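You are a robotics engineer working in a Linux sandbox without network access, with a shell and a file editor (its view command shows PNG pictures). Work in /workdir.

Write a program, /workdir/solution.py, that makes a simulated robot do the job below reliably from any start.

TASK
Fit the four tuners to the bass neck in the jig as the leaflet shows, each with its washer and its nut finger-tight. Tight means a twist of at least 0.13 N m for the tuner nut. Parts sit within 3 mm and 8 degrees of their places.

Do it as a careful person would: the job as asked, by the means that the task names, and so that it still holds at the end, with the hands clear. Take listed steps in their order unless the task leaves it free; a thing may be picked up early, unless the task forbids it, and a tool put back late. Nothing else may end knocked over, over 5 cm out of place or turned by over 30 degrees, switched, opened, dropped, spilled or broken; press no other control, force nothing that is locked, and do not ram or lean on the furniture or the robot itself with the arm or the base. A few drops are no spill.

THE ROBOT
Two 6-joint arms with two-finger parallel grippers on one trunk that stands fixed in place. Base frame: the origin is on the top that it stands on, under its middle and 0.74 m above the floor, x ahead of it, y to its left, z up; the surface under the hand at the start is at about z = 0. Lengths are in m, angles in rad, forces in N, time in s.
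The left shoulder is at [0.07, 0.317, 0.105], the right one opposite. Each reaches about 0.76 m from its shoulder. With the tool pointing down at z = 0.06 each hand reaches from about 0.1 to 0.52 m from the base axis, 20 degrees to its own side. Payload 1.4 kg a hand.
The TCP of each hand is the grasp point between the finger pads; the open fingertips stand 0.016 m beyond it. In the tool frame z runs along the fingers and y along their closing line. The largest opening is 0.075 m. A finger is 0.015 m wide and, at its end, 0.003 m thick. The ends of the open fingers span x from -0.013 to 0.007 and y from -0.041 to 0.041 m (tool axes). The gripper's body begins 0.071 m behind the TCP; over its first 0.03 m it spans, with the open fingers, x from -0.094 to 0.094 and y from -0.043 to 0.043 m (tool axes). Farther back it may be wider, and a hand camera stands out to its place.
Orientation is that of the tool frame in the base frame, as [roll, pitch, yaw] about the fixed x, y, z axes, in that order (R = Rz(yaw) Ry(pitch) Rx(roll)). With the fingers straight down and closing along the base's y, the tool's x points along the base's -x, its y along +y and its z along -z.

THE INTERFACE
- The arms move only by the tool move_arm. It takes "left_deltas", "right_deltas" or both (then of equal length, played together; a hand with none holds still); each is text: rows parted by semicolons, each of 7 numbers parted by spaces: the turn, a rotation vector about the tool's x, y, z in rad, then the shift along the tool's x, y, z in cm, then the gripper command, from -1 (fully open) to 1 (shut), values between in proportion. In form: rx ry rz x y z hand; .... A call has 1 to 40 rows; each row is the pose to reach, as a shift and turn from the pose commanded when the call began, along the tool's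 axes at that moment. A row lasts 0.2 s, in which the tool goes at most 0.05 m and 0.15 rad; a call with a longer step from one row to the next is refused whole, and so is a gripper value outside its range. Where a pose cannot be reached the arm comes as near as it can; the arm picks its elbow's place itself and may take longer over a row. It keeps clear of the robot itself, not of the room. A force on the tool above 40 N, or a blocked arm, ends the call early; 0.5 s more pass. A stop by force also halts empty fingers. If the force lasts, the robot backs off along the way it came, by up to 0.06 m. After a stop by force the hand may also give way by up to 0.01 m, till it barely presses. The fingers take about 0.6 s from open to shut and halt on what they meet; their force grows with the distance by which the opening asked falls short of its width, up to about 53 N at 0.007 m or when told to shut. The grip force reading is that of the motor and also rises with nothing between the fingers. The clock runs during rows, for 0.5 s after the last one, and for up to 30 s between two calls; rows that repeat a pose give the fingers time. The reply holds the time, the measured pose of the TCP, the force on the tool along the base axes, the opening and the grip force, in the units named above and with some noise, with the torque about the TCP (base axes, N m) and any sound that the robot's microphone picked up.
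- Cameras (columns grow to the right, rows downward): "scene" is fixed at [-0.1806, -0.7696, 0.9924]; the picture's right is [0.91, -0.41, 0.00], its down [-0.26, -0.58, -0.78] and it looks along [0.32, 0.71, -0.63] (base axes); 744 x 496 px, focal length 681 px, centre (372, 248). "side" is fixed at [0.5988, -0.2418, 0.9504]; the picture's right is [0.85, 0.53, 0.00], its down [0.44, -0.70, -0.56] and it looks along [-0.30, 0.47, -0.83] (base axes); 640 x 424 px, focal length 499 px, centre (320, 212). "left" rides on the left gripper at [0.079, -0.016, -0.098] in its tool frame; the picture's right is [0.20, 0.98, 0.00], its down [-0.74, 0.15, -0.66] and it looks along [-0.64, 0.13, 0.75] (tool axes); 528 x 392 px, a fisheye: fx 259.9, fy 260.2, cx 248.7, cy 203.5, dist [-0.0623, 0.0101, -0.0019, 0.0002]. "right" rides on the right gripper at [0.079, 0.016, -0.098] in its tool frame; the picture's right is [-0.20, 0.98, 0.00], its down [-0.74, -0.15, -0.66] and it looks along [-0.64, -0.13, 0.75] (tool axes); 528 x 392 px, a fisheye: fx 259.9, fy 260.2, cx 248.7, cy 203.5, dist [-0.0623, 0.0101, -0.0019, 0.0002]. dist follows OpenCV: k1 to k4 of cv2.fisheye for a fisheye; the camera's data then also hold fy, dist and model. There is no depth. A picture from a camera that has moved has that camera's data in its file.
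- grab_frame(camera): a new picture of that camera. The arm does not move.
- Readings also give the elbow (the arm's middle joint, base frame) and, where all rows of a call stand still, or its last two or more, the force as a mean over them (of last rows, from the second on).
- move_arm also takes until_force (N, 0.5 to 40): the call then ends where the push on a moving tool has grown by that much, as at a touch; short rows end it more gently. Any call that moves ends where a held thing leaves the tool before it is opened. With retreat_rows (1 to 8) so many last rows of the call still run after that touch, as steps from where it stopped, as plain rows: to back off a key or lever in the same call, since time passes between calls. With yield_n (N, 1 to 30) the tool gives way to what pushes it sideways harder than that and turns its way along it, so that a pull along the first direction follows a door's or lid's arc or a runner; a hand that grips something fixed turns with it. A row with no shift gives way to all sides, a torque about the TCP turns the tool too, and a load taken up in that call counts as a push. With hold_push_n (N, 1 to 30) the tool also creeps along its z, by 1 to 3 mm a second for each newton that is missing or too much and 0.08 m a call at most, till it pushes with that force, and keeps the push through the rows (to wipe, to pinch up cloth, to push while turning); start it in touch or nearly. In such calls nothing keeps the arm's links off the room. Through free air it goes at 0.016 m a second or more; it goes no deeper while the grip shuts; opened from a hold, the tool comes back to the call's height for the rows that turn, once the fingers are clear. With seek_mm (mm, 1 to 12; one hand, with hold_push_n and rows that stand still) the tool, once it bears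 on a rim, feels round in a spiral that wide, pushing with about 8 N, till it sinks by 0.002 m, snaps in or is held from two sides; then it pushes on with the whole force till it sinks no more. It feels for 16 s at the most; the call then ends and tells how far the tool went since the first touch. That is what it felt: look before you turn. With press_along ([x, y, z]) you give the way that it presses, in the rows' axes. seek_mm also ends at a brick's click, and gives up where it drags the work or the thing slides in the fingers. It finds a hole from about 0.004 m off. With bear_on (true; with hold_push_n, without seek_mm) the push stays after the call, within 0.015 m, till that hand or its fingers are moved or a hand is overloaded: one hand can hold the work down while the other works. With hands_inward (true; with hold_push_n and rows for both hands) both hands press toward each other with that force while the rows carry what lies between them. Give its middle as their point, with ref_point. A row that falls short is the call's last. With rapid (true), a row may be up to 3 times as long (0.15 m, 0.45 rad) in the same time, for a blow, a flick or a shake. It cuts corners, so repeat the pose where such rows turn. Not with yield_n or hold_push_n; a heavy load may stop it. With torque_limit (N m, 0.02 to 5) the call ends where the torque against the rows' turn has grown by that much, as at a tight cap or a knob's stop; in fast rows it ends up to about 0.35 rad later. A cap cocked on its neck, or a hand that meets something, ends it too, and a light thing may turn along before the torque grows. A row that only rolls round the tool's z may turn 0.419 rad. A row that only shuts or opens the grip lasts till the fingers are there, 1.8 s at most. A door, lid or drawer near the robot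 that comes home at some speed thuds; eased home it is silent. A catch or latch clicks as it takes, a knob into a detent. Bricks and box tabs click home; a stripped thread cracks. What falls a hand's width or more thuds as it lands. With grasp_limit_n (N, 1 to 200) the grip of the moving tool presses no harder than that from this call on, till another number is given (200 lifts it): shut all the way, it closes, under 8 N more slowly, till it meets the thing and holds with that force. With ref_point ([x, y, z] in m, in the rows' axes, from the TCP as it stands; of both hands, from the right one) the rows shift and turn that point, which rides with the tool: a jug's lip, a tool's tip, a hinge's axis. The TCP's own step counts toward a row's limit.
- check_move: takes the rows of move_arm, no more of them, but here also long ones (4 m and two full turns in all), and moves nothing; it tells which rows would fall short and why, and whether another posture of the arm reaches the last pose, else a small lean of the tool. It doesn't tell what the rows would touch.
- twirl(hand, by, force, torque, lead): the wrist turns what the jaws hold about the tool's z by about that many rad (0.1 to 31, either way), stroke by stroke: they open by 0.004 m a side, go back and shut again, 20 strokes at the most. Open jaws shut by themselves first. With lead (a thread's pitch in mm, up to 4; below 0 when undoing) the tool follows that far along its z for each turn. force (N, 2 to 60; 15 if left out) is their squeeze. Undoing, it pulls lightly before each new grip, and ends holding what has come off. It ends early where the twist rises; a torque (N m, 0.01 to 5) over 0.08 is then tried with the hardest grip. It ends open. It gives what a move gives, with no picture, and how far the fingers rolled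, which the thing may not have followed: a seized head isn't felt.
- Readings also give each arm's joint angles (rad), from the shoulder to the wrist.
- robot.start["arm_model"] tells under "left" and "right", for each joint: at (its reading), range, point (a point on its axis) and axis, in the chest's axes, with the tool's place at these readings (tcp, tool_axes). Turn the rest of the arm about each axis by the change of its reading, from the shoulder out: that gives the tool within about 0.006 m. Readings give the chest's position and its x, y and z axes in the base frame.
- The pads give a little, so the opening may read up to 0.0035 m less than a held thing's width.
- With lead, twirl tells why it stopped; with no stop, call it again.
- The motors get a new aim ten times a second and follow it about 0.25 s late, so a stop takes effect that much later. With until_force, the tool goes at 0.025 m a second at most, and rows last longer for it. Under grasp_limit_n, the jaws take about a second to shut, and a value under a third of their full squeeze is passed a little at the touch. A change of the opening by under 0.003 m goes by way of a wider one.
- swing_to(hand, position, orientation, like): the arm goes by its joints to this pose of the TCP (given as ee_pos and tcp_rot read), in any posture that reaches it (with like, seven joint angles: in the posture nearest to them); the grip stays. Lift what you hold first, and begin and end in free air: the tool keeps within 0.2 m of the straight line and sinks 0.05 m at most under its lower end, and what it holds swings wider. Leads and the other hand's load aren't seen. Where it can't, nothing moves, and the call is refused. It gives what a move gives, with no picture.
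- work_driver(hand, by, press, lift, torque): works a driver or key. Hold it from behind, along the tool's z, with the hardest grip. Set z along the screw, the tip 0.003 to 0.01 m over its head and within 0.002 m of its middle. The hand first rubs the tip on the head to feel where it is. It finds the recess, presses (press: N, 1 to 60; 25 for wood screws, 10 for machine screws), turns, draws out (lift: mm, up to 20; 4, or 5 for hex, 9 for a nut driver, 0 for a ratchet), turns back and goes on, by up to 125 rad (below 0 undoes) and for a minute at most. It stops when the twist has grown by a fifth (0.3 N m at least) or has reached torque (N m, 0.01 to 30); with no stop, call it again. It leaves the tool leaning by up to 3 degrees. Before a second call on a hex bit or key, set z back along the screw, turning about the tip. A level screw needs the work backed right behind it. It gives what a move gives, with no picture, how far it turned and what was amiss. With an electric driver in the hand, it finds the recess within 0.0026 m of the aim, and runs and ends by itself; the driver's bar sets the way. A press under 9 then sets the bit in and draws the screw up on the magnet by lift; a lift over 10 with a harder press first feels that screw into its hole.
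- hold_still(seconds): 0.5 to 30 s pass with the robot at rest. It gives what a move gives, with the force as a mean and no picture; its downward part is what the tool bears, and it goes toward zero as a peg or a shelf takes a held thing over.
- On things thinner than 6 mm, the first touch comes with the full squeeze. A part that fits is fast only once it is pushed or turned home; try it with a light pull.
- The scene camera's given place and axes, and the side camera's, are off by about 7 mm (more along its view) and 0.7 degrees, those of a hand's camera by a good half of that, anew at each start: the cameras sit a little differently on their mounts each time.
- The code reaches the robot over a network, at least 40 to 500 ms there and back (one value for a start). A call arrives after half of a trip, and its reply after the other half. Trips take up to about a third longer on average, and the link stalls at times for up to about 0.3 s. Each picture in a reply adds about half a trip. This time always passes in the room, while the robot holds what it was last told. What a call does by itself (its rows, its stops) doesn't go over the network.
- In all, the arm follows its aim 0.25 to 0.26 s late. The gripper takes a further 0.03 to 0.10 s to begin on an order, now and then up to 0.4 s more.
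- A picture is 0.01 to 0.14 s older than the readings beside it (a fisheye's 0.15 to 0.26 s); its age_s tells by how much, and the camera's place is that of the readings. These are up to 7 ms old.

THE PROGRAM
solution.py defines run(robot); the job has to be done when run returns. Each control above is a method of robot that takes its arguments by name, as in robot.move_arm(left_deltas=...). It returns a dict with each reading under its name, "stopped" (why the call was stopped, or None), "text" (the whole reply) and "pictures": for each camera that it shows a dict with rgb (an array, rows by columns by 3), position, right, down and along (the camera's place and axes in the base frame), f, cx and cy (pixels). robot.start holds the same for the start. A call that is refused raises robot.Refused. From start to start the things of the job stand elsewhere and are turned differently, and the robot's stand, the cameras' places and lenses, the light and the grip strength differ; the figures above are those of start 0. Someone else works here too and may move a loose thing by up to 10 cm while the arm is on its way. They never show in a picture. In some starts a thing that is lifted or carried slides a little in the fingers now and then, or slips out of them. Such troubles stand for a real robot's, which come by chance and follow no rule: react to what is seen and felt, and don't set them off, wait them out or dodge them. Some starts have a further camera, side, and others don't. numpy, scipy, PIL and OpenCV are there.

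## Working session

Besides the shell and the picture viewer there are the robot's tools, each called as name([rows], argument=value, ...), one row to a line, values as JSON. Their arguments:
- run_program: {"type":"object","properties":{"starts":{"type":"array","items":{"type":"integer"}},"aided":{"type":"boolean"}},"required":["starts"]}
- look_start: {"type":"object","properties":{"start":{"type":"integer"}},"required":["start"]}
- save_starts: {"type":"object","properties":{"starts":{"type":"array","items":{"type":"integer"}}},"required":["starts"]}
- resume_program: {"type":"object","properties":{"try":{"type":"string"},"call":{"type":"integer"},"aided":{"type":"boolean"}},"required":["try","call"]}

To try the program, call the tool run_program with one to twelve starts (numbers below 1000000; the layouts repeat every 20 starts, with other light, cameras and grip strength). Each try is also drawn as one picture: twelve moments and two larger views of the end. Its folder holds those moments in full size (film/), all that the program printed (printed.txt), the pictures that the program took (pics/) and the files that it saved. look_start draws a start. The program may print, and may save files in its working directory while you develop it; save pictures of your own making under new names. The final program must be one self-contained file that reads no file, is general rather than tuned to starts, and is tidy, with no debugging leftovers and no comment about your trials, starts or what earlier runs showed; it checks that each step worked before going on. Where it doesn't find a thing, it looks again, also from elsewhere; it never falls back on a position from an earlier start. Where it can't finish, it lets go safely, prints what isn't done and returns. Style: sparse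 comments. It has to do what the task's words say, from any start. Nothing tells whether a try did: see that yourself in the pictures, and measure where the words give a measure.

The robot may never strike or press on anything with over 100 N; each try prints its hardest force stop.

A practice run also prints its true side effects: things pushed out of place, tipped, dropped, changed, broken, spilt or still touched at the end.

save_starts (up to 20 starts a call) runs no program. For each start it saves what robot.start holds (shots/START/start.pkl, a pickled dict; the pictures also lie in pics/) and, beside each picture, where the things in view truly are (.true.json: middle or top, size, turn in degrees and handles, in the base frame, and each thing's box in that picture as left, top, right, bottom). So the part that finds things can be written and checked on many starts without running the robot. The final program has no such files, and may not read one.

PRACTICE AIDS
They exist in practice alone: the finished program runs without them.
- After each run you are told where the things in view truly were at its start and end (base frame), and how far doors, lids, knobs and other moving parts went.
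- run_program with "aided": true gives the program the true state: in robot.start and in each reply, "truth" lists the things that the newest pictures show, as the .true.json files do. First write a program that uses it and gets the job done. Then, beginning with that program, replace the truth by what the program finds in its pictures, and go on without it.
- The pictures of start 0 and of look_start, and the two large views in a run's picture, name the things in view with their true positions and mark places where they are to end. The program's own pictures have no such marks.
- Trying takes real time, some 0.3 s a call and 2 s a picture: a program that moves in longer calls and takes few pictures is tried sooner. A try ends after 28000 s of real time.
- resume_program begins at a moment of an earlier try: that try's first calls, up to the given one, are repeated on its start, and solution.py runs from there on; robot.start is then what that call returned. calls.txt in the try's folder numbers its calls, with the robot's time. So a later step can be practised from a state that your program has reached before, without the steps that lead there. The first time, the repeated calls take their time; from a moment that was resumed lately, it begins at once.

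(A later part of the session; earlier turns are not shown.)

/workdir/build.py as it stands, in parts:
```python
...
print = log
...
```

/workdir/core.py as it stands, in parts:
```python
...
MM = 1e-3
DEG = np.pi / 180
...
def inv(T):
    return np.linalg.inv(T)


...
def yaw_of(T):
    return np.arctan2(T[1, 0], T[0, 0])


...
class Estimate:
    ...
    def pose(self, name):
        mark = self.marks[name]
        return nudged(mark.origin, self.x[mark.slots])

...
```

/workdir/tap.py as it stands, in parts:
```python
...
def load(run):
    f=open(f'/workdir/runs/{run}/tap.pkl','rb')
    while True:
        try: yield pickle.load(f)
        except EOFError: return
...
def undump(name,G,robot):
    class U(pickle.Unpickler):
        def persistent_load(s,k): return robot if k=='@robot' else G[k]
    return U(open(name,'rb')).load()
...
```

```bash
cd /workdir && cat src/e_bench.py src/f_hands.py src/g_job.py
```

```text
# ---------------------------------------------------------------- the bench

SOLIDS = {'jig': [prism(JIG_HEAD, 0, 16), prism(JIG_BAR, 0, 10), prism(CRADLE, 0, 42)],
          'board': [prism(BOARD, 0, 8)] + [prism(polygon(6.5, 8) + (s * u, v), 8, 20 if s > 0 else 16)
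                                             for u, v in PEGS for s in (1, -1)],
          'neck': [prism([(-15, -70), (15, -70), (43.5, -47), (43.5, 58), (21, 98), (-21, 98), (-43.5, 58),
                          (-43.5, -47)], 0, 14), prism([(-21, 80), (21, 80), (28, 458), (-28, 458)], 0, 31)]}


CELL = .004


def footprint(solid):
    return cv2.convexHull(solid[:, :2].astype(np.float32))


def inside(solid, p, margin=0.):
    return cv2.pointPolygonTest(footprint(solid), (float(p[0]), float(p[1])), True) > -margin


def cells(points):
    return (np.asarray(points)[..., 1::-1] - (AREA[2], AREA[0])) / CELL


class Bench:
    """The robot's two arms and what they have seen."""

    def __init__(self, robot):
        self.robot, self.estimate = robot, Estimate()
        self.arms = self.right, self.left = Arm(self, 'right'), Arm(self, 'left')
        self.parts, self.ground = [], False

    def call(self, name, **arguments):
        reply = getattr(self.robot, name)(**arguments)
        for arm in self.arms:
            arm.note(reply)
            if arm.part:
                arm.part.T = arm.tool @ arm.hold
        return reply

    def picture(self, arm):
        return arm.take(self.robot.grab_frame(camera=arm.name)['pictures'][arm.name])

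    def look(self, arm, view=None, seed=None):
        view = (view or self.picture(arm)).without(arm.solids())
        masked = view.without(self.solids())
        before = arm.tool  # log
        view.agreed = self.estimate.update(arm, masked, seed=seed)
        if not view.agreed and 'jig' in masked.missed and seed is None:
            seed, score = search([view], 'jig', .012)
            if score > .35:
                view.agreed = self.estimate.update(arm, masked, seed=seed)
        view.T, view.missed = masked.T, masked.missed
        log('look', arm.name, view.agreed, view.missed or '', mm(gap(arm.tool, before)))
        return view

    def fixtures(self, names=tuple(SOLIDS)):
        return [at(self.estimate.pose(name), solid * MM) for name in names for solid in SOLIDS[name]]

    def floors(self, p, kind):
        """The heights at which a part of this kind may lie near p."""
        jig, board = self.fixtures(['jig']), self.fixtures(['board'])
        if kind is Washer and any(inside(peg, p, .004) for peg in board[1::2]):
            return [WASHER_SEAT]
        grounds = [solid for solid in jig[:2] + board[:1] if inside(solid, p, .008) and kind is not Tuner]
        return [solid[:, 2].max() for solid in grounds] + [0] * (not any(inside(solid, p, -.005) for solid in grounds))

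    def chart(self, views):
        """Maps how far each place lies inside ground that is neither table nor a known thing."""
        for view in views:
            table, known = view.plan(view.table, AREA, 0, CELL)
            self.ground = self.ground | ((table > .5) & known)
        ground = self.ground.astype(np.uint8)
        for solid in self.fixtures():
            cv2.fillConvexPoly(ground, cv2.convexHull(cells(solid).round().astype(np.int32)), 1)
        ground = cv2.morphologyEx(ground, cv2.MORPH_CLOSE, cv2.getStructuringElement(cv2.MORPH_ELLIPSE, (11, 11)))
        ground[[0, -1]] = ground[:, [0, -1]] = 0
        self.strange = CELL * (cv2.distanceTransform(1 - ground, cv2.DIST_L2, 5)
                               - cv2.distanceTransform(ground, cv2.DIST_L2, 5))

    def strangeness(self, points):
        return sample(self.strange, np.clip(cells(points), 0, np.array(self.strange.shape[::-1]) - 1)).ravel()

    def solids(self, skip=None):
        return [solid for part in self.parts if part is not skip for solid in part.solids()]

    def admit(self, views, spot, kinds, leaning=False):
        """Adds the part that lies at a spot, if there is one."""
        solids = self.solids()
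        if any(inside(solid, spot, .004) for solid in solids):
            return None
        views = [view.without(solids) for view in nearest(views, spot, 3)]
        found = [recognise(views, spot, kind, z, leaning) for kind in kinds for z in self.floors(spot, kind) if views]
        for part in sorted(filter(None, found), key=lambda part: -part.merit):
            taken = solids + self.fixtures(['neck', 'board'] if part.kind is Tuner else ['neck'])
            if not any(inside(a, b.mean(0)) for a in taken for b in part.solids()):
                self.parts.append(part)
                return part

    def discover(self, views):
        """Adds the parts that the views show. Returns the glints that stay unexplained."""
        self.chart(views)
        views = [view.without(self.fixtures(['neck'])[1:]) for view in views]
        spots = [p for p in glints(views) if self.strangeness(p[None]) < -.008
                 and all(arm.reach(p) > .085 for arm in self.arms)]
        for u, v in PEGS:
            self.admit(views, at(self.estimate.pose('board'), np.array([u, v, 15]) * MM), [Washer])
        for kinds in ([Tuner], [Washer, Nut]):
            for spot in spots:
                self.admit(views, spot, kinds)
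        known = self.solids() + self.fixtures(['neck']) + self.fixtures(['jig'])[:1]
        return sorted((p for p in spots if not any(inside(solid, p, .008) for solid in known)),
                      key=lambda p: not any(inside(solid, p, .02) for solid in self.fixtures(['jig', 'board'])))

    def other(self, arm):
        return self.left if arm is self.right else self.right

    def rise(self, arm, p, heading, level=.2):
        """Moves a hand to a place high over everything."""
        start = arm.tool
        arm.follow([arm.leaned(raised(start, max(0, min(level, p[2]) - start[2, 3])))], [arm.leaned(down(p, heading))])

    def park(self, arm):
        p = np.r_[arm.foot[:2] + np.minimum(arm.home[:2], (.27, 1)), .2]
        if norm(arm.tool[:3, 3] - p) > .03:
            self.rise(arm, p, 0)

    def find_jig(self, arm, places):
        """Looks from one place after another until the arm's camera is fitted to the jig."""
        for x, y in places:
            p = np.array([x, y, .17])
            self.rise(arm, p, arm.outward(p) / 2)
            view = self.picture(arm)
            self.estimate.update(arm, view, fingers=True)
            T, score = search([view.without(arm.solids())], 'jig', .012)
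            log(arm.name, 'jig', T[:2, 3] / MM, round(score, 2))
            if score < .35:
                continue
            if arm is self.right:
                self.estimate.place('jig', T, jig_shape(True), [1e-5] * 6)
            view = self.look(arm, view, seed=T)
            if 'jig' in view.agreed:
                return view
        raise Trouble('the jig is not to be seen')

    def tour(self, arm, places):
        arm.opening = .004
        views = []
        for u, v, heading in places:
            p = at(self.estimate.pose('jig'), (u, v, .16))
            p[0] = max(p[0], arm.foot[0] + .13)
            self.rise(arm, p, heading * DEG)
            views.append(self.look(arm))
        return views

    def get_bearings(self):
        for arm in self.arms:
            self.estimate.update(arm, arm.take(self.robot.start['pictures'][arm.name]), fingers=True)
            arm.follow([arm.leaned(raised(arm.tool, .21 - arm.tool[2, 3]))])
        self.park(self.left)
        self.find_jig(self.right, [(.26, -.1), (.26, 0), (.2, -.2), (.33, -.15)])
        views = self.tour(self.right, [(0, 0, 0), (.12, .02, 0), (.06, .13, 20)])
        for name, z, shape in (('neck', .02, neck_shape(True)), ('board', .008, board_shape())):
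            T, score = search(views, name, z)
            T, agreement = fit(views, shape, T, (.006, .006, 1e-5, 1e-5, 1e-5, .04), (10, 8, 6, 4, 3, 2, 2))
            log(name, T[:2, 3] / MM, round(score, 2), round(agreement, 2))
            self.estimate.place(name, T, shape, (.002, .002, 1e-5, 1e-5, 1e-5, .01))
        views += self.tour(self.right, [(-.05, .13, 0)])
        self.park(self.right)
        jig = self.estimate.pose('jig')
        views.append(self.find_jig(self.left, [at(jig, (u, v, 0))[:2] for u, v in ((0, .12), (.03, .07), (-.04, .1))]))
        views += self.tour(self.left, [(.08, .22, -20), (-.06, .3, 0), (.09, .37, 0), (-.05, .47, 0), (.12, .5, 0)])
        self.glints = self.discover(views)
# ---------------------------------------------------------------- picking up and putting down

def hand_points(width):
    """Points on the fingers and the corners of the gripper's body, in the tool frame."""
    rows = [(x, y, -71) for x in (-94, 0, 94) for y in (-43, 43)]
    for z in np.r_[16, 13:-50:-5]:
        far, thick = np.interp(z, (-54, 13, 16), (-68, -7, -4)), np.interp(z, (-54, -10, 16), (25, 7, 3))
        rows += [(x, s * (width / 2 / MM + t), z) for x in np.linspace(far, 6.5, int((6.5 - far) / 7) + 2)
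                 for s in (-1, 1) for t in (0, thick)]
    return np.array(rows) * MM


class Obstacles:
    """Upright prisms around some solids, and the table. Height above them counts fourfold."""

    def __init__(self, solids):
        self.planes = np.zeros((len(solids) + 1, 16, 4)) - [0, 0, 0, 1]
        self.planes[:, -1] = 0, 0, 4, 0
        for planes, solid in zip(self.planes, solids):
            hull = cv2.approxPolyDP(footprint(solid), 3e-4, True)[:15, 0]
            out = (np.roll(hull, -1, 0) - hull)[:, ::-1] * [1, -1]
            out /= norm(out)[:, None]
            planes[:len(hull), :2], planes[:len(hull), 3] = out, -(solid[:, :2] @ out.T).max(0)
            planes[-1, 3] = -4 * solid[:, 2].max()

    def distances(self, points):
        return (self.planes[..., :3] @ points.T + self.planes[..., 3:]).max(1).min(0)

    def clearance(self, points):
        return self.distances(points).min()


def fingertips(p, heading, pitch=0.):
    """The tool pose with the fingertips' lowest corner on the level of p."""
    return down(p + [0, 0, .006 * abs(np.sin(pitch))], heading, pitch) @ frame(-TIP)


class Hands(Bench):
    def obstacles(self, skip=None):
        return Obstacles(self.fixtures() + self.solids(skip))

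    def travel(self, arm, T):
        """Takes a hand over whatever is in the way; a load is carried no higher than it has to be."""
        start, obstacles = arm.tool, self.obstacles(arm.part)
        points = hand_points(arm.opening if arm.part is None else arm.width)
        if arm.part:
            points = np.vstack([points] + [at(inv(start), solid) for solid in arm.part.solids()])
        assert room(arm.joints(T)) > 0  # log
        lowest = max(min(start[2, 3], .13), T[2, 3], 0 if arm.part or apart(start, T) < .02 else .095)
        for level in np.arange(lowest, max(lowest, .2) + .01, .01):
            over = [arm.leaned(raised(P, max(level - P[2, 3], 0))) for P in (start, T)]
            way = np.linspace(*map(arm.joints, over), 3 + int(apart(start, T) / .02 + norm(gap(start, T)[3:]) / .3))
            tools = (true_tool(arm.side, q, np.zeros(6), self.estimate.x[arm.slots]) for q in way)
            if min(map(room, way)) > .03 and all(obstacles.clearance(at(tool, points) - [0, 0, .008]) > .012 for tool in tools):
                break
        arm.follow(over[:1], over[1:], [T])

    def effort(self, arm, T, points, obstacles, lift):
        """How awkward a tool pose is; infinite if it does not fit or cannot be left upward."""
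        q = arm.joints(T)
        slack = min(room(q), room(arm.joints(raised(T, lift))))
        clear = obstacles.clearance(at(T, points)) if slack > .04 else 0
        if clear < .0015:
            return np.inf
        strange = self.strangeness(at(T, [(-.094, 0, -.071), (.11, 0, -.09), (0, -.06, -.07), (0, .06, -.07)])).max()
        return (3 * tilt_of(T) + .2 * q[5] ** 2 + 4 * max(.2 - slack, 0) + 300 * max(.0045 - clear, 0)
                + 30 * max(strange, 0))

    def grasps(self, arm, part, steepest):
        """The ways to take hold of a part, easiest first: (effort, tool pose)."""
        kind, obstacles = part.kind, self.obstacles(part)
        tip, headings = at(part.T, (0, 0, kind.grip)), yaw_of(part.T) + kind.turns
        if part.leans:
            tip = part.middle - [0, 0, .005]
            headings = np.arctan2(part.T[1, 2], part.T[0, 2]) + np.array([0, 180, -10, 170, 10, 190]) * DEG
        points = np.r_[hand_points(kind.width), hand_points(kind.width + SPARE)]
        found = []
        for heading in headings:
            for pitch in np.arange(0, steepest + 1, 10) * DEG:
                T = fingertips(tip, heading, pitch)
                effort = self.effort(arm, T, points, obstacles, kind.height - kind.grip + .02)
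                if effort < np.inf:
                    found.append((effort, T))
        return sorted(found, key=lambda pair: pair[0])

    def stance(self, arm, part, hold, places, lift):
        """The easiest of the places for a part held so: (effort, the part's pose)."""
        obstacles, points = self.obstacles(part), hand_points(part.kind.width + SPARE)
        return min(((self.effort(arm, T @ inv(hold), points, obstacles, lift), T) for T in places),
                   key=lambda pair: pair[0], default=(np.inf, None))

    def confirm(self, view, part):
        """Fits a lying part to a close view; whether it is there."""
        views = [view.without(self.solids(part))]
        if part.leans:
            T, agreement = agrees(views + part.views, part, LEANING)
            part.T = T if agreement > .4 else part.T
            return agreement > .05
        T, agreement = agrees(views, part, LYING, (8, 6, 4, 3, 2, 2))
        log(' confirm', part.kind.name, round(agreement, 2), mm(gap(T, part.T)))
        if agreement < .5:
            spot = at(part.T, -part.kind.guesses[0][0][:3, 3] + [0, 0, .007])
            found = recognise(views, spot, part.kind, part.T[2, 3])
            if found is None:
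                return False
            T = found.T
        part.T = T
        return True

    def pick(self, arm, part, T):
        kind, hold = part.kind, inv(T) @ part.T
        self.park(self.other(arm))
        arm.opening = kind.width + SPARE
        self.travel(arm, raised(T, kind.height - kind.grip + .016))
        if not self.confirm(self.look(arm), part):
            self.parts.remove(part)
            raise Trouble(f'a {kind.name} is no longer where it was')
        moved = part.T @ inv(hold)
        turn = 0 if kind is Washer else wrap(yaw_of(moved) - yaw_of(T), np.diff(kind.turns)[0] if kind is Nut else 2 * np.pi)
        T = nudged(T, np.r_[part.middle - at(T @ hold, (0, 0, kind.height / 2)), 0, 0, turn])
        arm.follow(arm.straight(raised(T, .008)), arm.straight(T, raised(T, .008)), pace=.4)
        log(' down', arm.miss(T) / MM, arm.force)
        if norm(arm.miss(T)) > kind.leeway:
            arm.settle(T, kind.leeway)
        hold = inv(arm.tool) @ part.T
        hold[1, 3] -= at(hold, (0, 0, kind.grip if kind is Tuner else kind.height / 2))[1]
        arm.grip(0)
        log(' grip', kind.name, round(arm.width / MM, 1), arm.miss(T) / MM, arm.force)
        if not kind.width - .0045 < arm.width < kind.width + .004:
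            raise Trouble(f'the fingers missed a {kind.name}')
        arm.part, arm.hold = part, hold
        arm.line(raised(T, .016))

    def check_hold(self, arm):
        """Measures how the part sits in the fingers."""
        view, part = self.look(arm), arm.part
        part.T = arm.tool @ arm.hold
        T, agreement = agrees([view], part, (.0015, .0015, .0007, .04, .04, .06), (6, 4, 3, 2, 2))
        log(' hold', round(agreement, 2), mm(gap(inv(arm.tool) @ T, arm.hold)), round(arm.width / MM, 1))
        if agreement > .45:
            part.T, arm.hold = T, inv(arm.tool) @ T
        return agreement > .45

    def let_go(self, arm, lift=True):
        part, arm.part = arm.part, None
        arm.grip(part.kind.width + SPARE)
        if lift:
            top = max(solid[:, 2].max() for solid in part.solids())
            arm.line(arm.leaned(raised(arm.tool, top + .016 - at(arm.tool, TIP)[2])), .6)

    def free_spots(self, part, user):
        """Clear places on the table that `user` reaches with ease, nearest to the part first."""
        grid = np.mgrid[.13:.46:.01, -.3:.56:.01, 0:1].reshape(3, -1).T
        reach = user.reach(grid)
        grid = grid[(reach > .2) & (reach < .41) & (self.strangeness(grid) < -.045)]
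        jig = self.estimate.pose('jig')
        solids = self.fixtures() + self.solids(part) + [at(jig, solid * MM) for solid in SOLIDS['neck']]
        clear = Obstacles([solid + [0, 0, 1] for solid in solids]).distances(grid + [0, 0, .5])
        grid, clear = grid[clear > .03], clear[clear > .03]
        return grid[np.argsort(norm(grid - part.T[:3, 3]) - 4 * np.minimum(clear, .05))]

    def shift(self, part, user):
        """Lays a part flat on a clear place within easy reach of `user`."""
        options = [(effort + .3 * (arm is not user), arm, T) for arm in self.arms
                   for effort, T in self.grasps(arm, part, 40)[:3]]
        obstacles, spots = self.obstacles(part), self.free_spots(part, user)
        for _, arm, T in sorted(options, key=lambda option: option[0]):
            hold, lying = inv(T) @ part.T, part.T
            if part.leans:
                axis = np.cross(lying[:3, 2], (0, 0, 1))
                lying = nudged(lying, np.r_[0, 0, 0, axis / norm(axis) * min(tilt_of(lying), 35 * DEG)])
            lying = frame(-lying[:3, 3]) @ lying
            points = np.vstack(Part(part.kind, lying).solids())
            lowest = min(points[:, 2].min(), at(lying @ inv(hold), hand_points(arm.width))[:, 2].min() - .001)
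            for p in spots[arm.reach(spots) < .48][:40]:
                turns = [flat(*p[:2], -lowest, yaw) for yaw in np.arange(0, 360, 20) * DEG]
                places = [turn @ lying for turn in turns if obstacles.clearance(at(turn, points) + [0, 0, .004]) > .01]
                effort, place = self.stance(arm, part, hold, places, .03)
                if effort < 3 * tilt_of(lying @ inv(hold)) + 1:
                    log('shift', part.kind.name, arm.name, part.T[:3, 3] / MM, round(tilt_of(T) / DEG), 'to', p / MM)
                    self.pick(arm, part, T)
                    target = place @ inv(hold)
                    self.travel(arm, raised(target, .014))
                    arm.line(target, .25)
                    log(' put', arm.miss(target) / MM, arm.force)
                    if norm(arm.miss(target)[2:]) > .0012:
                        arm.settle(target, .0015)
                    self.let_go(arm)
                    part.T = flat(*part.middle[:2], 0, yaw_of(part.T))
                    return
        raise Trouble(f'there is no way to move a {part.kind.name}')

    def fetch(self, part, places, steepest, lift):
        """Picks a part up in a hand that can set it at one of the places. Returns the hand."""
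        for _ in range(3):
            best = (np.inf,)
            for arm in self.arms:
                near = arm is self.fitter or arm.reach(places[0][:3, 3]) < .38
                for effort, T in self.grasps(arm, part, steepest) if near and not part.leans else ():
                    if effort >= best[0]:
                        break
                    total = effort + self.stance(arm, part, inv(T) @ part.T, places, lift)[0]
                    best = min(best, (total, arm, T), key=lambda option: option[0])
            if best[0] < 2.5:
                log('fetch', part.kind.name, best[1].name, round(best[0], 2), part.T[:3, 3] / MM, round(tilt_of(best[2]) / DEG))
                self.pick(best[1], part, best[2])
                return best[1]
            self.shift(part, self.fitter)
        raise Trouble(f'no hand can bring a {part.kind.name} to its place')
# ---------------------------------------------------------------- the job

class Job(Hands):
    @property
    def fitter(self):
        """The arm that is best placed for the jig's head."""
        head = self.estimate.pose('jig')[:3, 3]
        return min(self.arms, key=lambda arm: abs(arm.reach(head) - .27))

    def pocket(self, post):
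        u, v = HOLES[post]
        return self.estimate.pose('jig') @ flat(u * MM, v * MM, POCKET_FLOOR, 0 if u > 0 else np.pi)

    def open_posts(self, kind):
        return sorted({0, 1, 2, 3} - {part.post for part in self.parts if part.kind is kind})

    def loose(self, kind):
        return sorted((part for part in self.parts if part.kind is kind and part.post is None),
                      key=lambda part: apart(part.T, self.estimate.pose('jig')))

    def seat_tuner(self, part):
        posts = self.open_posts(Tuner)
        arm = self.fetch(part, [self.pocket(post) for post in posts], 10, .03)
        post = min(posts, key=lambda post: self.stance(arm, part, arm.hold, [self.pocket(post)], .03)[0])
        self.travel(arm, raised(self.pocket(post) @ inv(arm.hold), .016))
        self.check_hold(arm)
        T, base = self.pocket(post) @ inv(arm.hold), arm.hold[:3, 3]
        arm.settle(raised(T, .006), .0015, base)
        log(' above', mm(gap(part.T, self.pocket(post))))
        reply = arm.play([arm.aim] * 2, hold_push_n=6, seek_mm=4)
        log(' seek', mm(gap(part.T, self.pocket(post))), arm.force, reply['text'].split('\n')[9:-12])
        arm.aim = arm.q - arm.droop
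        log(self.robot.check_move(**{arm.name + '_deltas': '0 0 0 0 0 0 1'})['text'])
        self.let_go(arm)
        log(' lifted', (arm.q - arm.aim) / MM)
        arm.anchor()
        log(' anchored', (arm.q - arm.aim) / MM)
        part.T = self.pocket(post)
        view = self.look(arm).without(self.solids(part))
        T, agreement = agrees([view], part, (.002, .002, .002, .1, .1, .1))
        log('seated', post, round(agreement, 2), mm(gap(T, part.T)))
        part.post = post

    def work(self):
        if not self.parts:
            self.get_bearings()
        for part in self.loose(Tuner):
            mark(self, 'tuner')
            self.seat_tuner(part)
        mark(self, 'tuners done')


def run(robot):
    Job(robot).work()
```

```bash
cd /workdir && cat build.py dev.py tap.py rp.py viz.py
```

```text
import glob,sys
def source(): return '\n\n'.join(open(f).read().rstrip('\n')+'\n' for f in sorted(glob.glob('/workdir/src/*.py')))
DEV='''

import sys, traceback
sys.path.insert(0, '/workdir')
import tap
_run, _log, _say = run, None, print
np.set_printoptions(precision=1, suppress=True, linewidth=170, legacy='1.25')
def log(*a, **k):
    _say(f'[{_tap.n} {_tap.t:.0f}]', *a, file=_log, flush=True)
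print = log
def mark(job, what):
    job.call('hold_still', seconds=.5)
    tap.dump(job, globals(), f'ck_{_tap.t:.1f}.pkl')
    log('MARK', what)
def run(robot):
    global _tap, _log
    import os
    _tap, _log = tap.Tap(robot), open('log.txt', 'w')
    try:
        if _tap.t > 1:
            name = tap.checkpoint_for(_tap.t, os.getcwd().split('start')[-1])
            open('from.txt', 'w').write(name)
            tap.undump(name, globals(), _tap).work()
        else:
            _run(_tap)
        log('END')
    except Exception:
        log(traceback.format_exc())
'''
if __name__=='__main__':
    open('/workdir/core.py','w').write(source())
    if 'dev' in sys.argv: open('/workdir/solution.py','w').write(source()+DEV)
import numpy as np, time, os, pickle, sys
from scipy.spatial.transform import Rotation as Rot
np.set_printoptions(precision=4, suppress=True, linewidth=160)
from kin import *
def down(yaw=0., pitch=0., roll=0.):
    """yaw: heading of the camera's view; pitch>0: fingers lean ahead"""
    return Rot.from_euler('z',yaw).as_matrix()@Rot.from_euler('y',-pitch).as_matrix()@Rot.from_euler('x',roll).as_matrix()@np.diag([-1.,1,-1])
class Bot:
    def __init__(s, robot):
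        s.r=robot; s.last=robot.start; s.log=[]; s.g={'left':-1,'right':-1}
        s.P={h:s.pos(h) for h in s.g}; s.R={h:s.rot(h) for h in s.g}
    def pos(s,h): return np.array(s.last[h+'_ee_pos'])
    def rot(s,h): return Rot.from_euler('xyz',s.last[h+'_tcp_rot']).as_matrix()
    def rec(s,kind,h,r,**k):
        if 'time_s' in r: s.last=r
        s.log.append(dict(kind=kind,hand=h,P=s.P[h].copy() if h in s.P else None,R=s.R[h].copy() if h in s.P else None,read={a:b for a,b in s.last.items() if a not in('pictures','arm_model')},pics=r['pictures'],truth=r.get('truth'),**k))
        if r['stopped']: print('STOP',r['stopped'])
        return r
    def swing(s,h,P,R):
        r=s.r.swing_to(hand=h,position=list(map(float,P)),orientation=list(map(float,Rot.from_matrix(R).as_euler('xyz'))))
        s.P[h]=np.array(P,float); s.R[h]=R
        return s.rec('swing',h,r)
    def rows(s,h,poses,g=None,**k):
        if g is not None: s.g[h]=g
        t=[]
        for P,R in poses:
            assert ok(h,P,R,.005),(h,P,ik(h,np.array(P),R))
            t.append(' '.join('%.5f'%x for x in [*Rot.from_matrix(s.R[h].T@R).as_rotvec(),*(100*s.R[h].T@(np.array(P)-s.P[h])),s.g[h]]))
        r=s.r.move_arm(**{h+'_deltas':';'.join(t)},**k)
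        s.P[h]=np.array(poses[-1][0],float); s.R[h]=poses[-1][1]
        s.rec('move',h,r,kw=k,poses=poses)
        if r['stopped'] or 'out of reach' in r['text']: s.P[h]=s.pos(h); s.R[h]=s.rot(h); print('RESET',r['stopped'])
        return r
    def q(s,h): return ik(h,s.pos(h),s.rot(h))
    def qc(s,h): return ik(h,s.P[h],s.R[h])
    def go(s,h,P,R,zs=.1,hold=2):
        P=np.array(P,float); a=s.P[h].copy(); a[2]=max(a[2],min(zs,a[2]+.06)); c=P.copy(); c[2]=max(c[2],zs)
        way=[s.qc(h),ik(h,a,lean(h,a,s.R[h])),ik(h,c,lean(h,c,R)),ik(h,P,R)]; way=[w for w in way if w is not None]; poses=[]
        for u,v in zip(way,way[1:]):
            (p0,r0),(p1,r1)=fk(h,u),fk(h,v)
            n=int(np.ceil(max(np.linalg.norm(p1-p0)/.035,np.abs(v-u).sum()/.3,np.abs(v-u)[[0,4,5]].sum()/.14+abs((v-u)[1:4].sum())/.14)))
            poses+=[fk(h,u+(v-u)*i/n) for i in range(1,n+1)]
        poses+=[poses[-1]]*hold
        for i in range(0,len(poses),40): r=s.rows(h,poses[i:i+40])
        return r
    def move(s,h,P=None,R=None,g=None,step=.04,turn=.14,hold=0,**k):
        P=s.P[h] if P is None else np.array(P,float); R=s.R[h] if R is None else R
        w=Rot.from_matrix(s.R[h].T@R).as_rotvec()
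        n=int(max(1,np.ceil(np.linalg.norm(P-s.P[h])/step),np.ceil(np.linalg.norm(w)/turn)))
        poses=[(s.P[h]+(P-s.P[h])*i/n, s.R[h]@Rot.from_rotvec(w*i/n).as_matrix()) for i in range(1,n+1)]
        return s.rows(h,poses+[poses[-1]]*hold,g,**k)
    def pic(s,cam,tag=''):
        return s.rec('pic',cam,s.r.grab_frame(camera=cam),tag=tag)['pictures'][cam]
    def save(s): pickle.dump(s.log,open('log.pkl','wb'))
    def err(s,h): return np.r_[1000*(s.pos(h)-s.P[h]),np.degrees(Rot.from_matrix(s.rot(h)@s.R[h].T).as_rotvec())]
"""dev only: records every robot call; replays them offline"""
import pickle,os,sys,time,traceback
class Tap:
    def __init__(s,robot):
        s._r=robot; s.start=robot.start; s.Refused=robot.Refused; s._f=open('tap.pkl','wb'); s.n=0; s.t=robot.start.get('time_s'); s._put('start',{},robot.start)
    def _put(s,name,kw,r): pickle.dump((name,kw,r),s._f); s._f.flush()
    def __getattr__(s,name):
        def f(**kw):
            try: r=getattr(s._r,name)(**kw)
            except s.Refused as e: s._put(name,kw,str(e)); raise
            s.n+=1; s.t=r.get('time_s',s.t); s._put(name,kw,r); return r
        return f
def load(run):
    f=open(f'/workdir/runs/{run}/tap.pkl','rb')
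    while True:
        try: yield pickle.load(f)
        except EOFError: return
class End(BaseException): pass
class Replay:
    class Refused(Exception): pass
    def __init__(s,run): s._g=load(run); s.start=next(s._g)[2]; s.n=0; s.t=s.start.get('time_s')
    def __getattr__(s,name):
        def f(**kw):
            e=next(s._g,None)
            if e is None or e[0]!=name: raise End(f'{s.n} {name} {e and e[0]}')
            if isinstance(e[2],str): raise s.Refused(e[2])
            s.n+=1; s.t=e[2].get('time_s',s.t); return e[2]
        return f
import glob,io
def dump(job,G,name):
    class P(pickle.Pickler):
        def persistent_id(s,o):
            if o is job.robot: return '@robot'
            if isinstance(o,type) and G.get(o.__name__) is o and o.__module__==G['__name__']: return o.__name__
    with open(name,'wb') as f: P(f,4).dump(job)
def undump(name,G,robot):
    class U(pickle.Unpickler):
        def persistent_load(s,k): return robot if k=='@robot' else G[k]
    return U(open(name,'rb')).load()
def checkpoint_for(t,st):
    c=sorted(glob.glob(f'/workdir/runs/*_start{st}/ck_{t:.1f}.pkl')); return c[-1]
"""dev only: replay a run offline with the current code; keeps every look"""
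import core,tap,sys,os
from viz import *
np.set_printoptions(precision=1,suppress=True,linewidth=170,legacy='1.25')
def replay(run,fn=None,quiet=True):
    R=tap.Replay(run); src=f'/workdir/runs/{run}/from.txt'; b=tap.undump(open(src).read(),vars(core),R) if os.path.exists(src) else core.Job(R); core.mark=lambda j,w:j.call('hold_still',seconds=.5); b.looks=[]; look=b.look
    core.print=core.log=(lambda *a,**k:None) if quiet else (lambda *a,**k:print(f'[{R.n}]',*a))
    def keep(arm,*a,**k):
        T0=arm.tool; v=look(arm,*a,**k); v.arm=arm; v.tool=arm.tool; v.jump=gap(arm.tool,T0)*np.repeat([1000,57.3],3); v.n=R.n; v.x=b.estimate.x.copy(); v.rgb=np.clip(v.layers[0][...,:3],0,255).astype('u1')
        v.items=[(m.shape,b.estimate.pose(n)) for n,m in b.estimate.marks.items() if m.shape is not None]; v.parts=[copy.copy(p) for p in b.parts]; b.looks.append(v); return v
    b.look=keep
    try: (fn or (lambda b:b.work()))(b)
    except tap.End as e: print('end of log',e)
    return b
from core import *
from sheet import sheet
def draw(v,items,scale=2,rgb=None):
    rgb=v.layers[0][...,:3] if rgb is None else rgb
    a=cv2.resize(np.clip(rgb,0,255).astype('uint8')[...,::-1],None,fx=scale,fy=scale,interpolation=cv2.INTER_CUBIC)
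    m=cv2.resize(v.clear,None,fx=scale,fy=scale,interpolation=cv2.INTER_NEAREST); a[cv2.morphologyEx(m,cv2.MORPH_GRADIENT,np.ones((2,2)))>0]=(255,80,0)
    for sh,T in items:
        X,n,hit,w=v.edges(sh,T,2.5); u=v.project(X)
        for p,h,ww in zip(u,hit,w): cv2.circle(a,tuple(np.round(scale*(p+.5)-.5).astype(int)),1 if scale<4 else 2,(0,255,255) if np.linalg.norm(p-h)<.9 else (0,0,255),-1)
    return a
def crop(a,v,p,scale,r):
    u=(scale*v.project(np.array(p,float))).astype(int); R=r*scale; b=cv2.copyMakeBorder(a,R,R,R,R,0); u=np.clip(u,0,np.array(a.shape[1::-1])-1); return b[u[1]:u[1]+2*R,u[0]:u[0]+2*R]
import pickle,json,glob
def views(st):
    L,P=pickle.load(open('/workdir/views.pkl','rb'))[st]; V=[]
    for d in L:
        v=View(d['pic']); v.T=d['T']; v.tool=d['tool']; v.hand=d['hand']; v.rgb=d['pic']['rgb']
        for s in hand_solids(d['w']): v.hide(at(v.tool,s))
        V.append(v)
    return V,P
def truth(st,name):
    T={}
    for f in glob.glob(f'/workdir/shots/{st%20}/pics/*.true.json'):
        for t in json.load(open(f))['things']:
            if t['name']==name: T[tuple(t['centre'])]=t
    return list(T.values())
def top(v,T,z,x0,x1,y0,y1,res=.125,grid=5):
    x,y=np.meshgrid(np.arange(x0,x1,res),np.arange(y1,y0,-res)); uv=v.project(at(T,np.dstack([x,y,x*0+z])*MM)).astype('f4')
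    a=cv2.remap(v.rgb,uv[...,0],uv[...,1],cv2.INTER_CUBIC)[...,::-1].copy()
    if grid:
        for gx in range(-500,500,grid):
            for gy in range(-500,500,grid):
                if x0<=gx<x1 and y0<gy<=y1: cv2.circle(a,(int((gx-x0)/res),int((y1-gy)/res)),2 if gx==0 or gy==0 else 1,(0,255,255) if gx%10==0 and gy%10==0 else (255,0,0),-1)
    return a
def toworld(st,P):
    nk=truth(st,'bass neck')[0]
    return P['neck']@inv(flat(*nk['centre'][:2],0,(nk['yaw']+90)*DEG)@flat(0,-.194))
```

```bash
cd /workdir && sed -n 18,200p runs/010_start16/log.txt | cut -c1-170 | grep -v "^\S* \S* look" | head -70; python - <<'E'
import tap
for n,(name,kw,r) in enumerate(tap.load('010_start16')):
    if 'seek_mm' in kw: print(n, r['text']); break
for n,(name,kw,r) in enumerate(tap.load('010_start16')):
    if 'seek_mm' in kw: print(n, [l for l in r['text'].split('\n') if not l.startswith(('left_','right_','chest','time'))])
E
```

```text
[29 52]  confirm tuner 0.9 [-0.5  0.5 -0.   0.  -0.   1.2]
[30 54]  down [-0.2  0.1  0.4] [ 0.6 -1.3  0.1]
[31 55]  grip tuner 12.7 [-0.3  0.1  0.3] [-0.7  0.3  0.9]
[34 62]  put [ 0.9 -0.8 -0.2] [ 0.2  0.2 -0.2]
[36 65] fetch tuner right 0.51 [170.9  49.    0. ] 0
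[39 75]  confirm tuner 0.92 [-2.1 -0.9  0.   0.  -0.   0.6]
[40 78]  down [ 0.8 -0.4  3.5] [ 0.1 -0.3  0.8]
[41 81]  settle [1.2 0.3 1.4] [-0.7  1.6 -0.3  1.4 -0.4 -1.1]
[42 82]  grip tuner 12.7 [1.  0.1 1.4] [ 0. -0. -0.]
[45 88]  hold 0.0 [ 0.3 -0.4  0.  -0.3 -0.1  0.6] 12.8
[46 92]  settle [1.3 1.4 9.8] [-0.6 -2.4 -4.3  5.4 -0.7 -2. ]
[47 96]  settle [1.2 1.1 9.7] [-0.6 -6.4 -8.3  9.4 -0.7 -3. ]
[48 99]  settle [0.8 0.8 9.4] [ -0.6 -10.4 -12.3  13.4  -0.6  -3.2]
[48 99]  above [ 0.8  0.7 15.4  0.5 -0.6  0.1]
[49 116]  seek [-0.4  1.1 14.9  0.2 -0.2  0.4] [-0.1 -0.2  7.4] ['left_elbow: [0.1218, 0.2977, 0.3663]', 'right_ee_pos: [0.2382, -0.1629, 0.0653]']
[50 116] every row is in reach
[52 119]  lifted [  0.6  28.6  16.1 -21.3  -1.6   7.9]
[53 120]  anchored [ 0.2 13.3 10.2 -5.3 -0.4  5.4]
[54 120] seated 3 0.73 [ 0.5  0.4 -0.7  0.3  0.8 -2.6]
[55 121] MARK tuner
[55 121] shift tuner left [314.8 260.4   0. ] 0 to [170.  50.   0.]
[58 129]  confirm tuner 0.8 [-0.6  0.6 -0.  -0.   0.  -0.6]
[59 132]  down [1.  1.4 1. ] [0.2 0.1 1.3]
[60 133]  grip tuner 12.5 [1.  1.2 0.8] [0.1 0.2 1.4]
[63 140]  put [ 0.2 -0.4  0.4] [-0.2  0.6  1. ]
[65 143] fetch tuner right 0.53 [170.2  50.6   0. ] 0
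[68 154]  confirm tuner 0.72 [-2.6 -1.5  0.  -0.  -0.   0.3]
[69 156]  down [ 1.2 -0.4 -5.7] [ 0.6  0.  -0.1]
[70 160]  settle [ 0.1 -2.5 -6.6] [-0.5 -7.4 -8.3  9.4  0.5 -1.8]
[71 164]  settle [-0.6 -1.7 -6.9] [-0.1 -4.4 -4.3  5.4  0.7 -2.5]
[72 167]  settle [-1.4 -2.2 -4.7] [ 0.3 -2.1 -0.3  3.3  0.3 -0.8]
[73 168]  grip tuner 13.2 [-1.3 -2.2 -4.7] [-0.1  0.9  0.4]
[76 176]  hold 0.75 [-0.1  0.4 -0.4 -0.4  1.7 -1.2] 13.2
[77 180]  settle [-0.7 -0.1 -1.4] [ 0.8 -1.6  1.6  1.6  0.9 -0.8]
[77 180]  above [-0.8  0.2  4.3 -0.1 -0.1  0.2]
[78 198]  seek [ 1.7 -0.4  3.   0.6 -0.7 -0.8] [ 0.2 -0.2  7. ] ['left_elbow: [0.1179, 0.2979, 0.3675]', 'right_ee_pos: [0.2345, -0.2183, 0.0462]']
[79 198] every row is in reach
[81 201]  lifted [  4.2  14.7  36.9 -22.    1.9  -1.8]
[82 202]  anchored [ 1.2  7.7  8.8 -5.6  1.2 -1.6]
[83 202] seated 1 0.21 [ 0.9  0.1  0.2  0.6  0.3 -2.5]
[84 203] MARK tuner
[84 203] shift tuner left [336.  346.5  -0. ] 0 to [170.  50.   0.]
[87 210]  confirm tuner 0.73 [-0.2  0.5 -0.   0.   0.   0.1]
[88 213]  down [ 0.1 -0.1  1.2] [-0.3  0.1  0.3]
[89 214]  grip tuner 12.8 [ 0.  -0.1  0.9] [-0.2 -0.3  1.6]
[92 222]  put [ 0.7 -0.7  0.7] [-0.5 -0.1  1.6]
[94 225] fetch tuner right 0.95 [170.5  49.4   0. ] 0
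[97 234]  confirm tuner 0.75 [-2.5 -1.6  0.  -0.  -0.  -0.4]
[98 237]  down [0.5 0.4 0.9] [1.1 0.9 0.8]
[99 238]  grip tuner 12.6 [ 0.9 -0.   0.2] [1.2 1.1 3.1]
[102 244]  hold 0.81 [-1.2 -0.8 -0.1 -0.6  0.1  0.2] 12.6
[103 247]  settle [-0.4 -0.9 -1.8] [ 0.   0.3  2.5  1.1  0.2 -0.8]
[103 247]  above [-1.1 -0.   3.7 -0.2  0.3  0. ]
[104 265]  seek [ 1.3  0.7 -0.8  0.4 -0.5 -0.3] [0.2 0.3 6.6] ['left_elbow: [0.1191, 0.2972, 0.3668]', 'right_ee_pos: [0.285, -0.1396, 0.0499]']
[105 265] every row is in reach
[107 268]  lifted [  2.1  39.3  26.3 -32.7   1.6   0.8]
[108 269]  anchored [ 1.6 11.   7.7 -6.7  2.   1.2]
[109 269] seated 2 0.7 [ 0.8 -0.1 -0.1 -0.5  1.1  0.3]
[110 270] MARK tuner
[110 270] shift tuner left [519.5 287.    0. ] 10 to [170.  50.   0.]
[113 278]  confirm tuner 0.47 [ 6.2  1.7  0.   0.   0.  -1.2]
[114 281]  down [ 2.3 -0.6  8. ] [-0.3  0.3  0.9]
[115 284]  settle [-0.4  0.4 -0. ] [-0.5  1.7  2.1  0.1 -1.1 -0.3]
[116 286]  grip tuner 12.6 [0.  0.4 2.3] [-3.3 -0.2 -0.2]
[119 295]  put [ 0.1  0.4 -0.6] [-0.1 -0.1  0.8]
[121 298] fetch tuner right 0.73 [170.3  50.3   0. ] 0
[124 309]  confirm tuner 0.91 [-0.6  2.5 -0.   0.   0.  -0.8]
[125 312]  down [0.8 0.9 3.6] [-0.1 -0.3  2.2]
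[126 316]  settle [-0.2  0.6  0.7] [ 0.2 -0.7  2.8  0.1 -0.  -1. ]
[127 317]  grip tuner 12.4 [0.1 0.6 0.7] [-0.8 -1.8 -0.1]
49 time_s: 116.1
left_ee_pos: [0.3636, 0.2851, 0.2039]
left_tcp_rot: [-3.126, 0.196, 3.127]
left_force: [-0.9, -0.2, -1.2]
left_mean force: [-1.27, 0.04, -1.31]
left_torque: [0.01, -0.12, -0.07]
left_width: 0.0257
left_grip_force: 0.0
left_joint angles: [0.04, 0.159, 0.0, 1.319, 1.468, 1.56, 0.024]
left_elbow: [0.1218, 0.2977, 0.3663]
right_ee_pos: [0.2382, -0.1629, 0.0653]
right_tcp_rot: [3.128, -0.054, -2.253]
right_force: [1.2, -1.2, 9.4]
right_mean force: [-0.12, -0.21, 7.36]
right_torque: [0.21, 0.05, -0.02]
right_width: 0.0127
right_grip_force: 53.0
right_joint angles: [0.691, 0.066, 0.0, 2.007, 1.124, 1.567, -0.197]
right_elbow: [0.0887, -0.2779, 0.3689]
right joints allow a turn about the tool's z of: [2.443, -1.92]
the right tool went since the first touch: [-0.0002, -0.0004, -0.0003]
chest position: [0.0001, -0.0001, 0.105]
chest axes: [[1.0, 0.0, 0.0001], [0.0, 1.0, 0.0], [-0.0001, 0.0, 1.0]]
49 ["right joints allow a turn about the tool's z of: [2.443, -1.92]", 'the right tool went since the first touch: [-0.0002, -0.0004, -0.0003]']
78 ["right joints allow a turn about the tool's z of: [1.92, -2.443]", 'the right tool went since the first touch: [0.0, -0.0007, 0.0]']
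104 ["right joints allow a turn about the tool's z of: [2.269, -2.094]", 'the right tool went since the first touch: [-0.0003, -0.0004, 0.0001]']
132 ["right joints allow a turn about the tool's z of: [3.142, -1.222]", 'the right tool went since the first touch: [-0.0003, -0.0004, 0.0002]']
```

View /workdir/start0/pics/000_side.png

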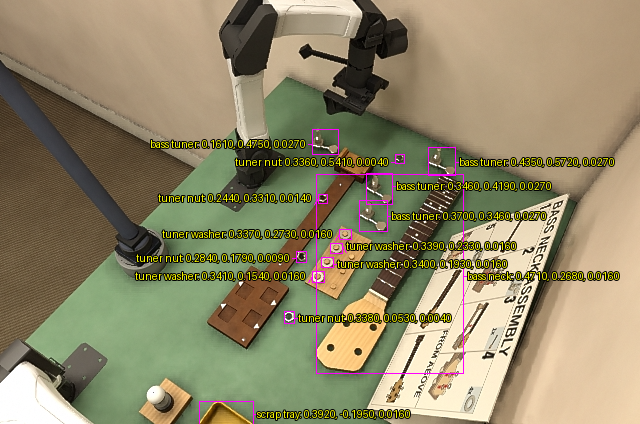

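```bash
cd /workdir && ls runs/010_start15 runs/010_start15/film && grep MARK runs/010_start1[56]/log.txt && python - <<'E'
import core,tap,glob
from core import *
np.set_printoptions(precision=1,suppress=True,linewidth=170,legacy='1.25')
for st in (15,16):
    f=sorted(glob.glob(f'runs/010_start{st}/ck_*.pkl'),key=lambda s:float(s.split('_')[-1][:-4]))[-1]
    b=tap.undump(f,vars(core),None); J=b.estimate.pose('jig')
    print(st,f,J[:3,3]/MM,yaw_of(J)/DEG, 'neck',(inv(J)@b.estimate.pose('neck'))[:3,3]/MM, yaw_of(inv(J)@b.estimate.pose('neck'))/DEG)
    for p in b.parts: print('  ',p.kind.name,p.post,(inv(J)@p.T)[:3,3]/MM)
    print(len(b.glints))
E
```

```text
runs/010_start15:
calls.txt
ck_118.9.pkl
ck_188.7.pkl
ck_257.4.pkl
ck_326.8.pkl
ck_47.1.pkl
film
film.png
log.txt
pics
printed.txt
solution.py
tap.pkl

runs/010_start15/film:
00_0s.png
01_16s.png
02_37s.png
03_52s.png
04_69s.png
05_92s.png
06_131s.png
07_162s.png
08_206s.png
09_234s.png
10_285s.png
11_327s.png
runs/010_start15/log.txt:[27 47] MARK tuner
runs/010_start15/log.txt:[53 119] MARK tuner
runs/010_start15/log.txt:[79 189] MARK tuner
runs/010_start15/log.txt:[105 257] MARK tuner
runs/010_start15/log.txt:[131 327] MARK tuners done
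runs/010_start16/log.txt:[27 47] MARK tuner
runs/010_start16/log.txt:[55 121] MARK tuner
runs/010_start16/log.txt:[84 203] MARK tuner
runs/010_start16/log.txt:[110 270] MARK tuner
runs/010_start16/log.txt:[138 349] MARK tuners done
15 runs/010_start15/ck_326.8.pkl [ 252. -192.   -0.] 1.999998450454222 neck [214.4 -31.2   0. ] -1.2839724463841522
   washer None [ 81.2 128.6  15. ]
   washer None [ 81.2 168.9  15. ]
   washer None [ 81.4 209.3  15. ]
   washer None [ 81.3 249.7  15. ]
   tuner 1 [-24.3 -40.4  12. ]
   tuner 2 [24.3 40.4 12. ]
   tuner 3 [-24.3  18.2  12. ]
   tuner 0 [ 24.3 -18.2  12. ]
   nut None [ 17.4 356.4  10. ]
   nut None [90.7 20.9  0. ]
   nut None [-18.5 515.6   0. ]
   nut None [78.7 69.6  0. ]
2
16 runs/010_start16/ck_349.4.pkl [ 256. -196.   -0.] 1.999996606379861 neck [221.1 -32.6   0. ] 0.9985805953226626
   washer None [ 81.4 128.7  15. ]
   washer None [ 81.5 168.9  15. ]
   washer None [ 81.6 209.3  15. ]
   washer None [ 81.6 249.7  15. ]
   tuner 0 [ 24.3 -18.2  12. ]
   tuner 3 [-24.3  18.2  12. ]
   tuner 1 [-24.3 -40.4  12. ]
   tuner 2 [24.3 40.4 12. ]
   nut None [ 14.9 562.5   0. ]
   nut None [-41.5 158.6   0. ]
   nut None [87.6 79.8  0. ]
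   nut None [ 38.9 139.6   0. ]
7
```

View /workdir/runs/010_start16/film/11_350s.png

```text
The path /workdir/runs/010_start16/film/11_350s.png does not exist. Please provide a valid path.
```

```bash
cd /workdir && ls runs/010_start16/film; tail -5 runs/010_start16/calls.txt
```

```text
00_0s.png
01_17s.png
02_37s.png
03_57s.png
04_75s.png
05_96s.png
06_134s.png
07_164s.png
08_210s.png
09_247s.png
10_296s.png
11_349s.png
134 345.4 s move_arm
135 347.2 s move_arm
136 348.1 s swing_to
137 348.1 s grab_frame
138 349.4 s hold_still
```

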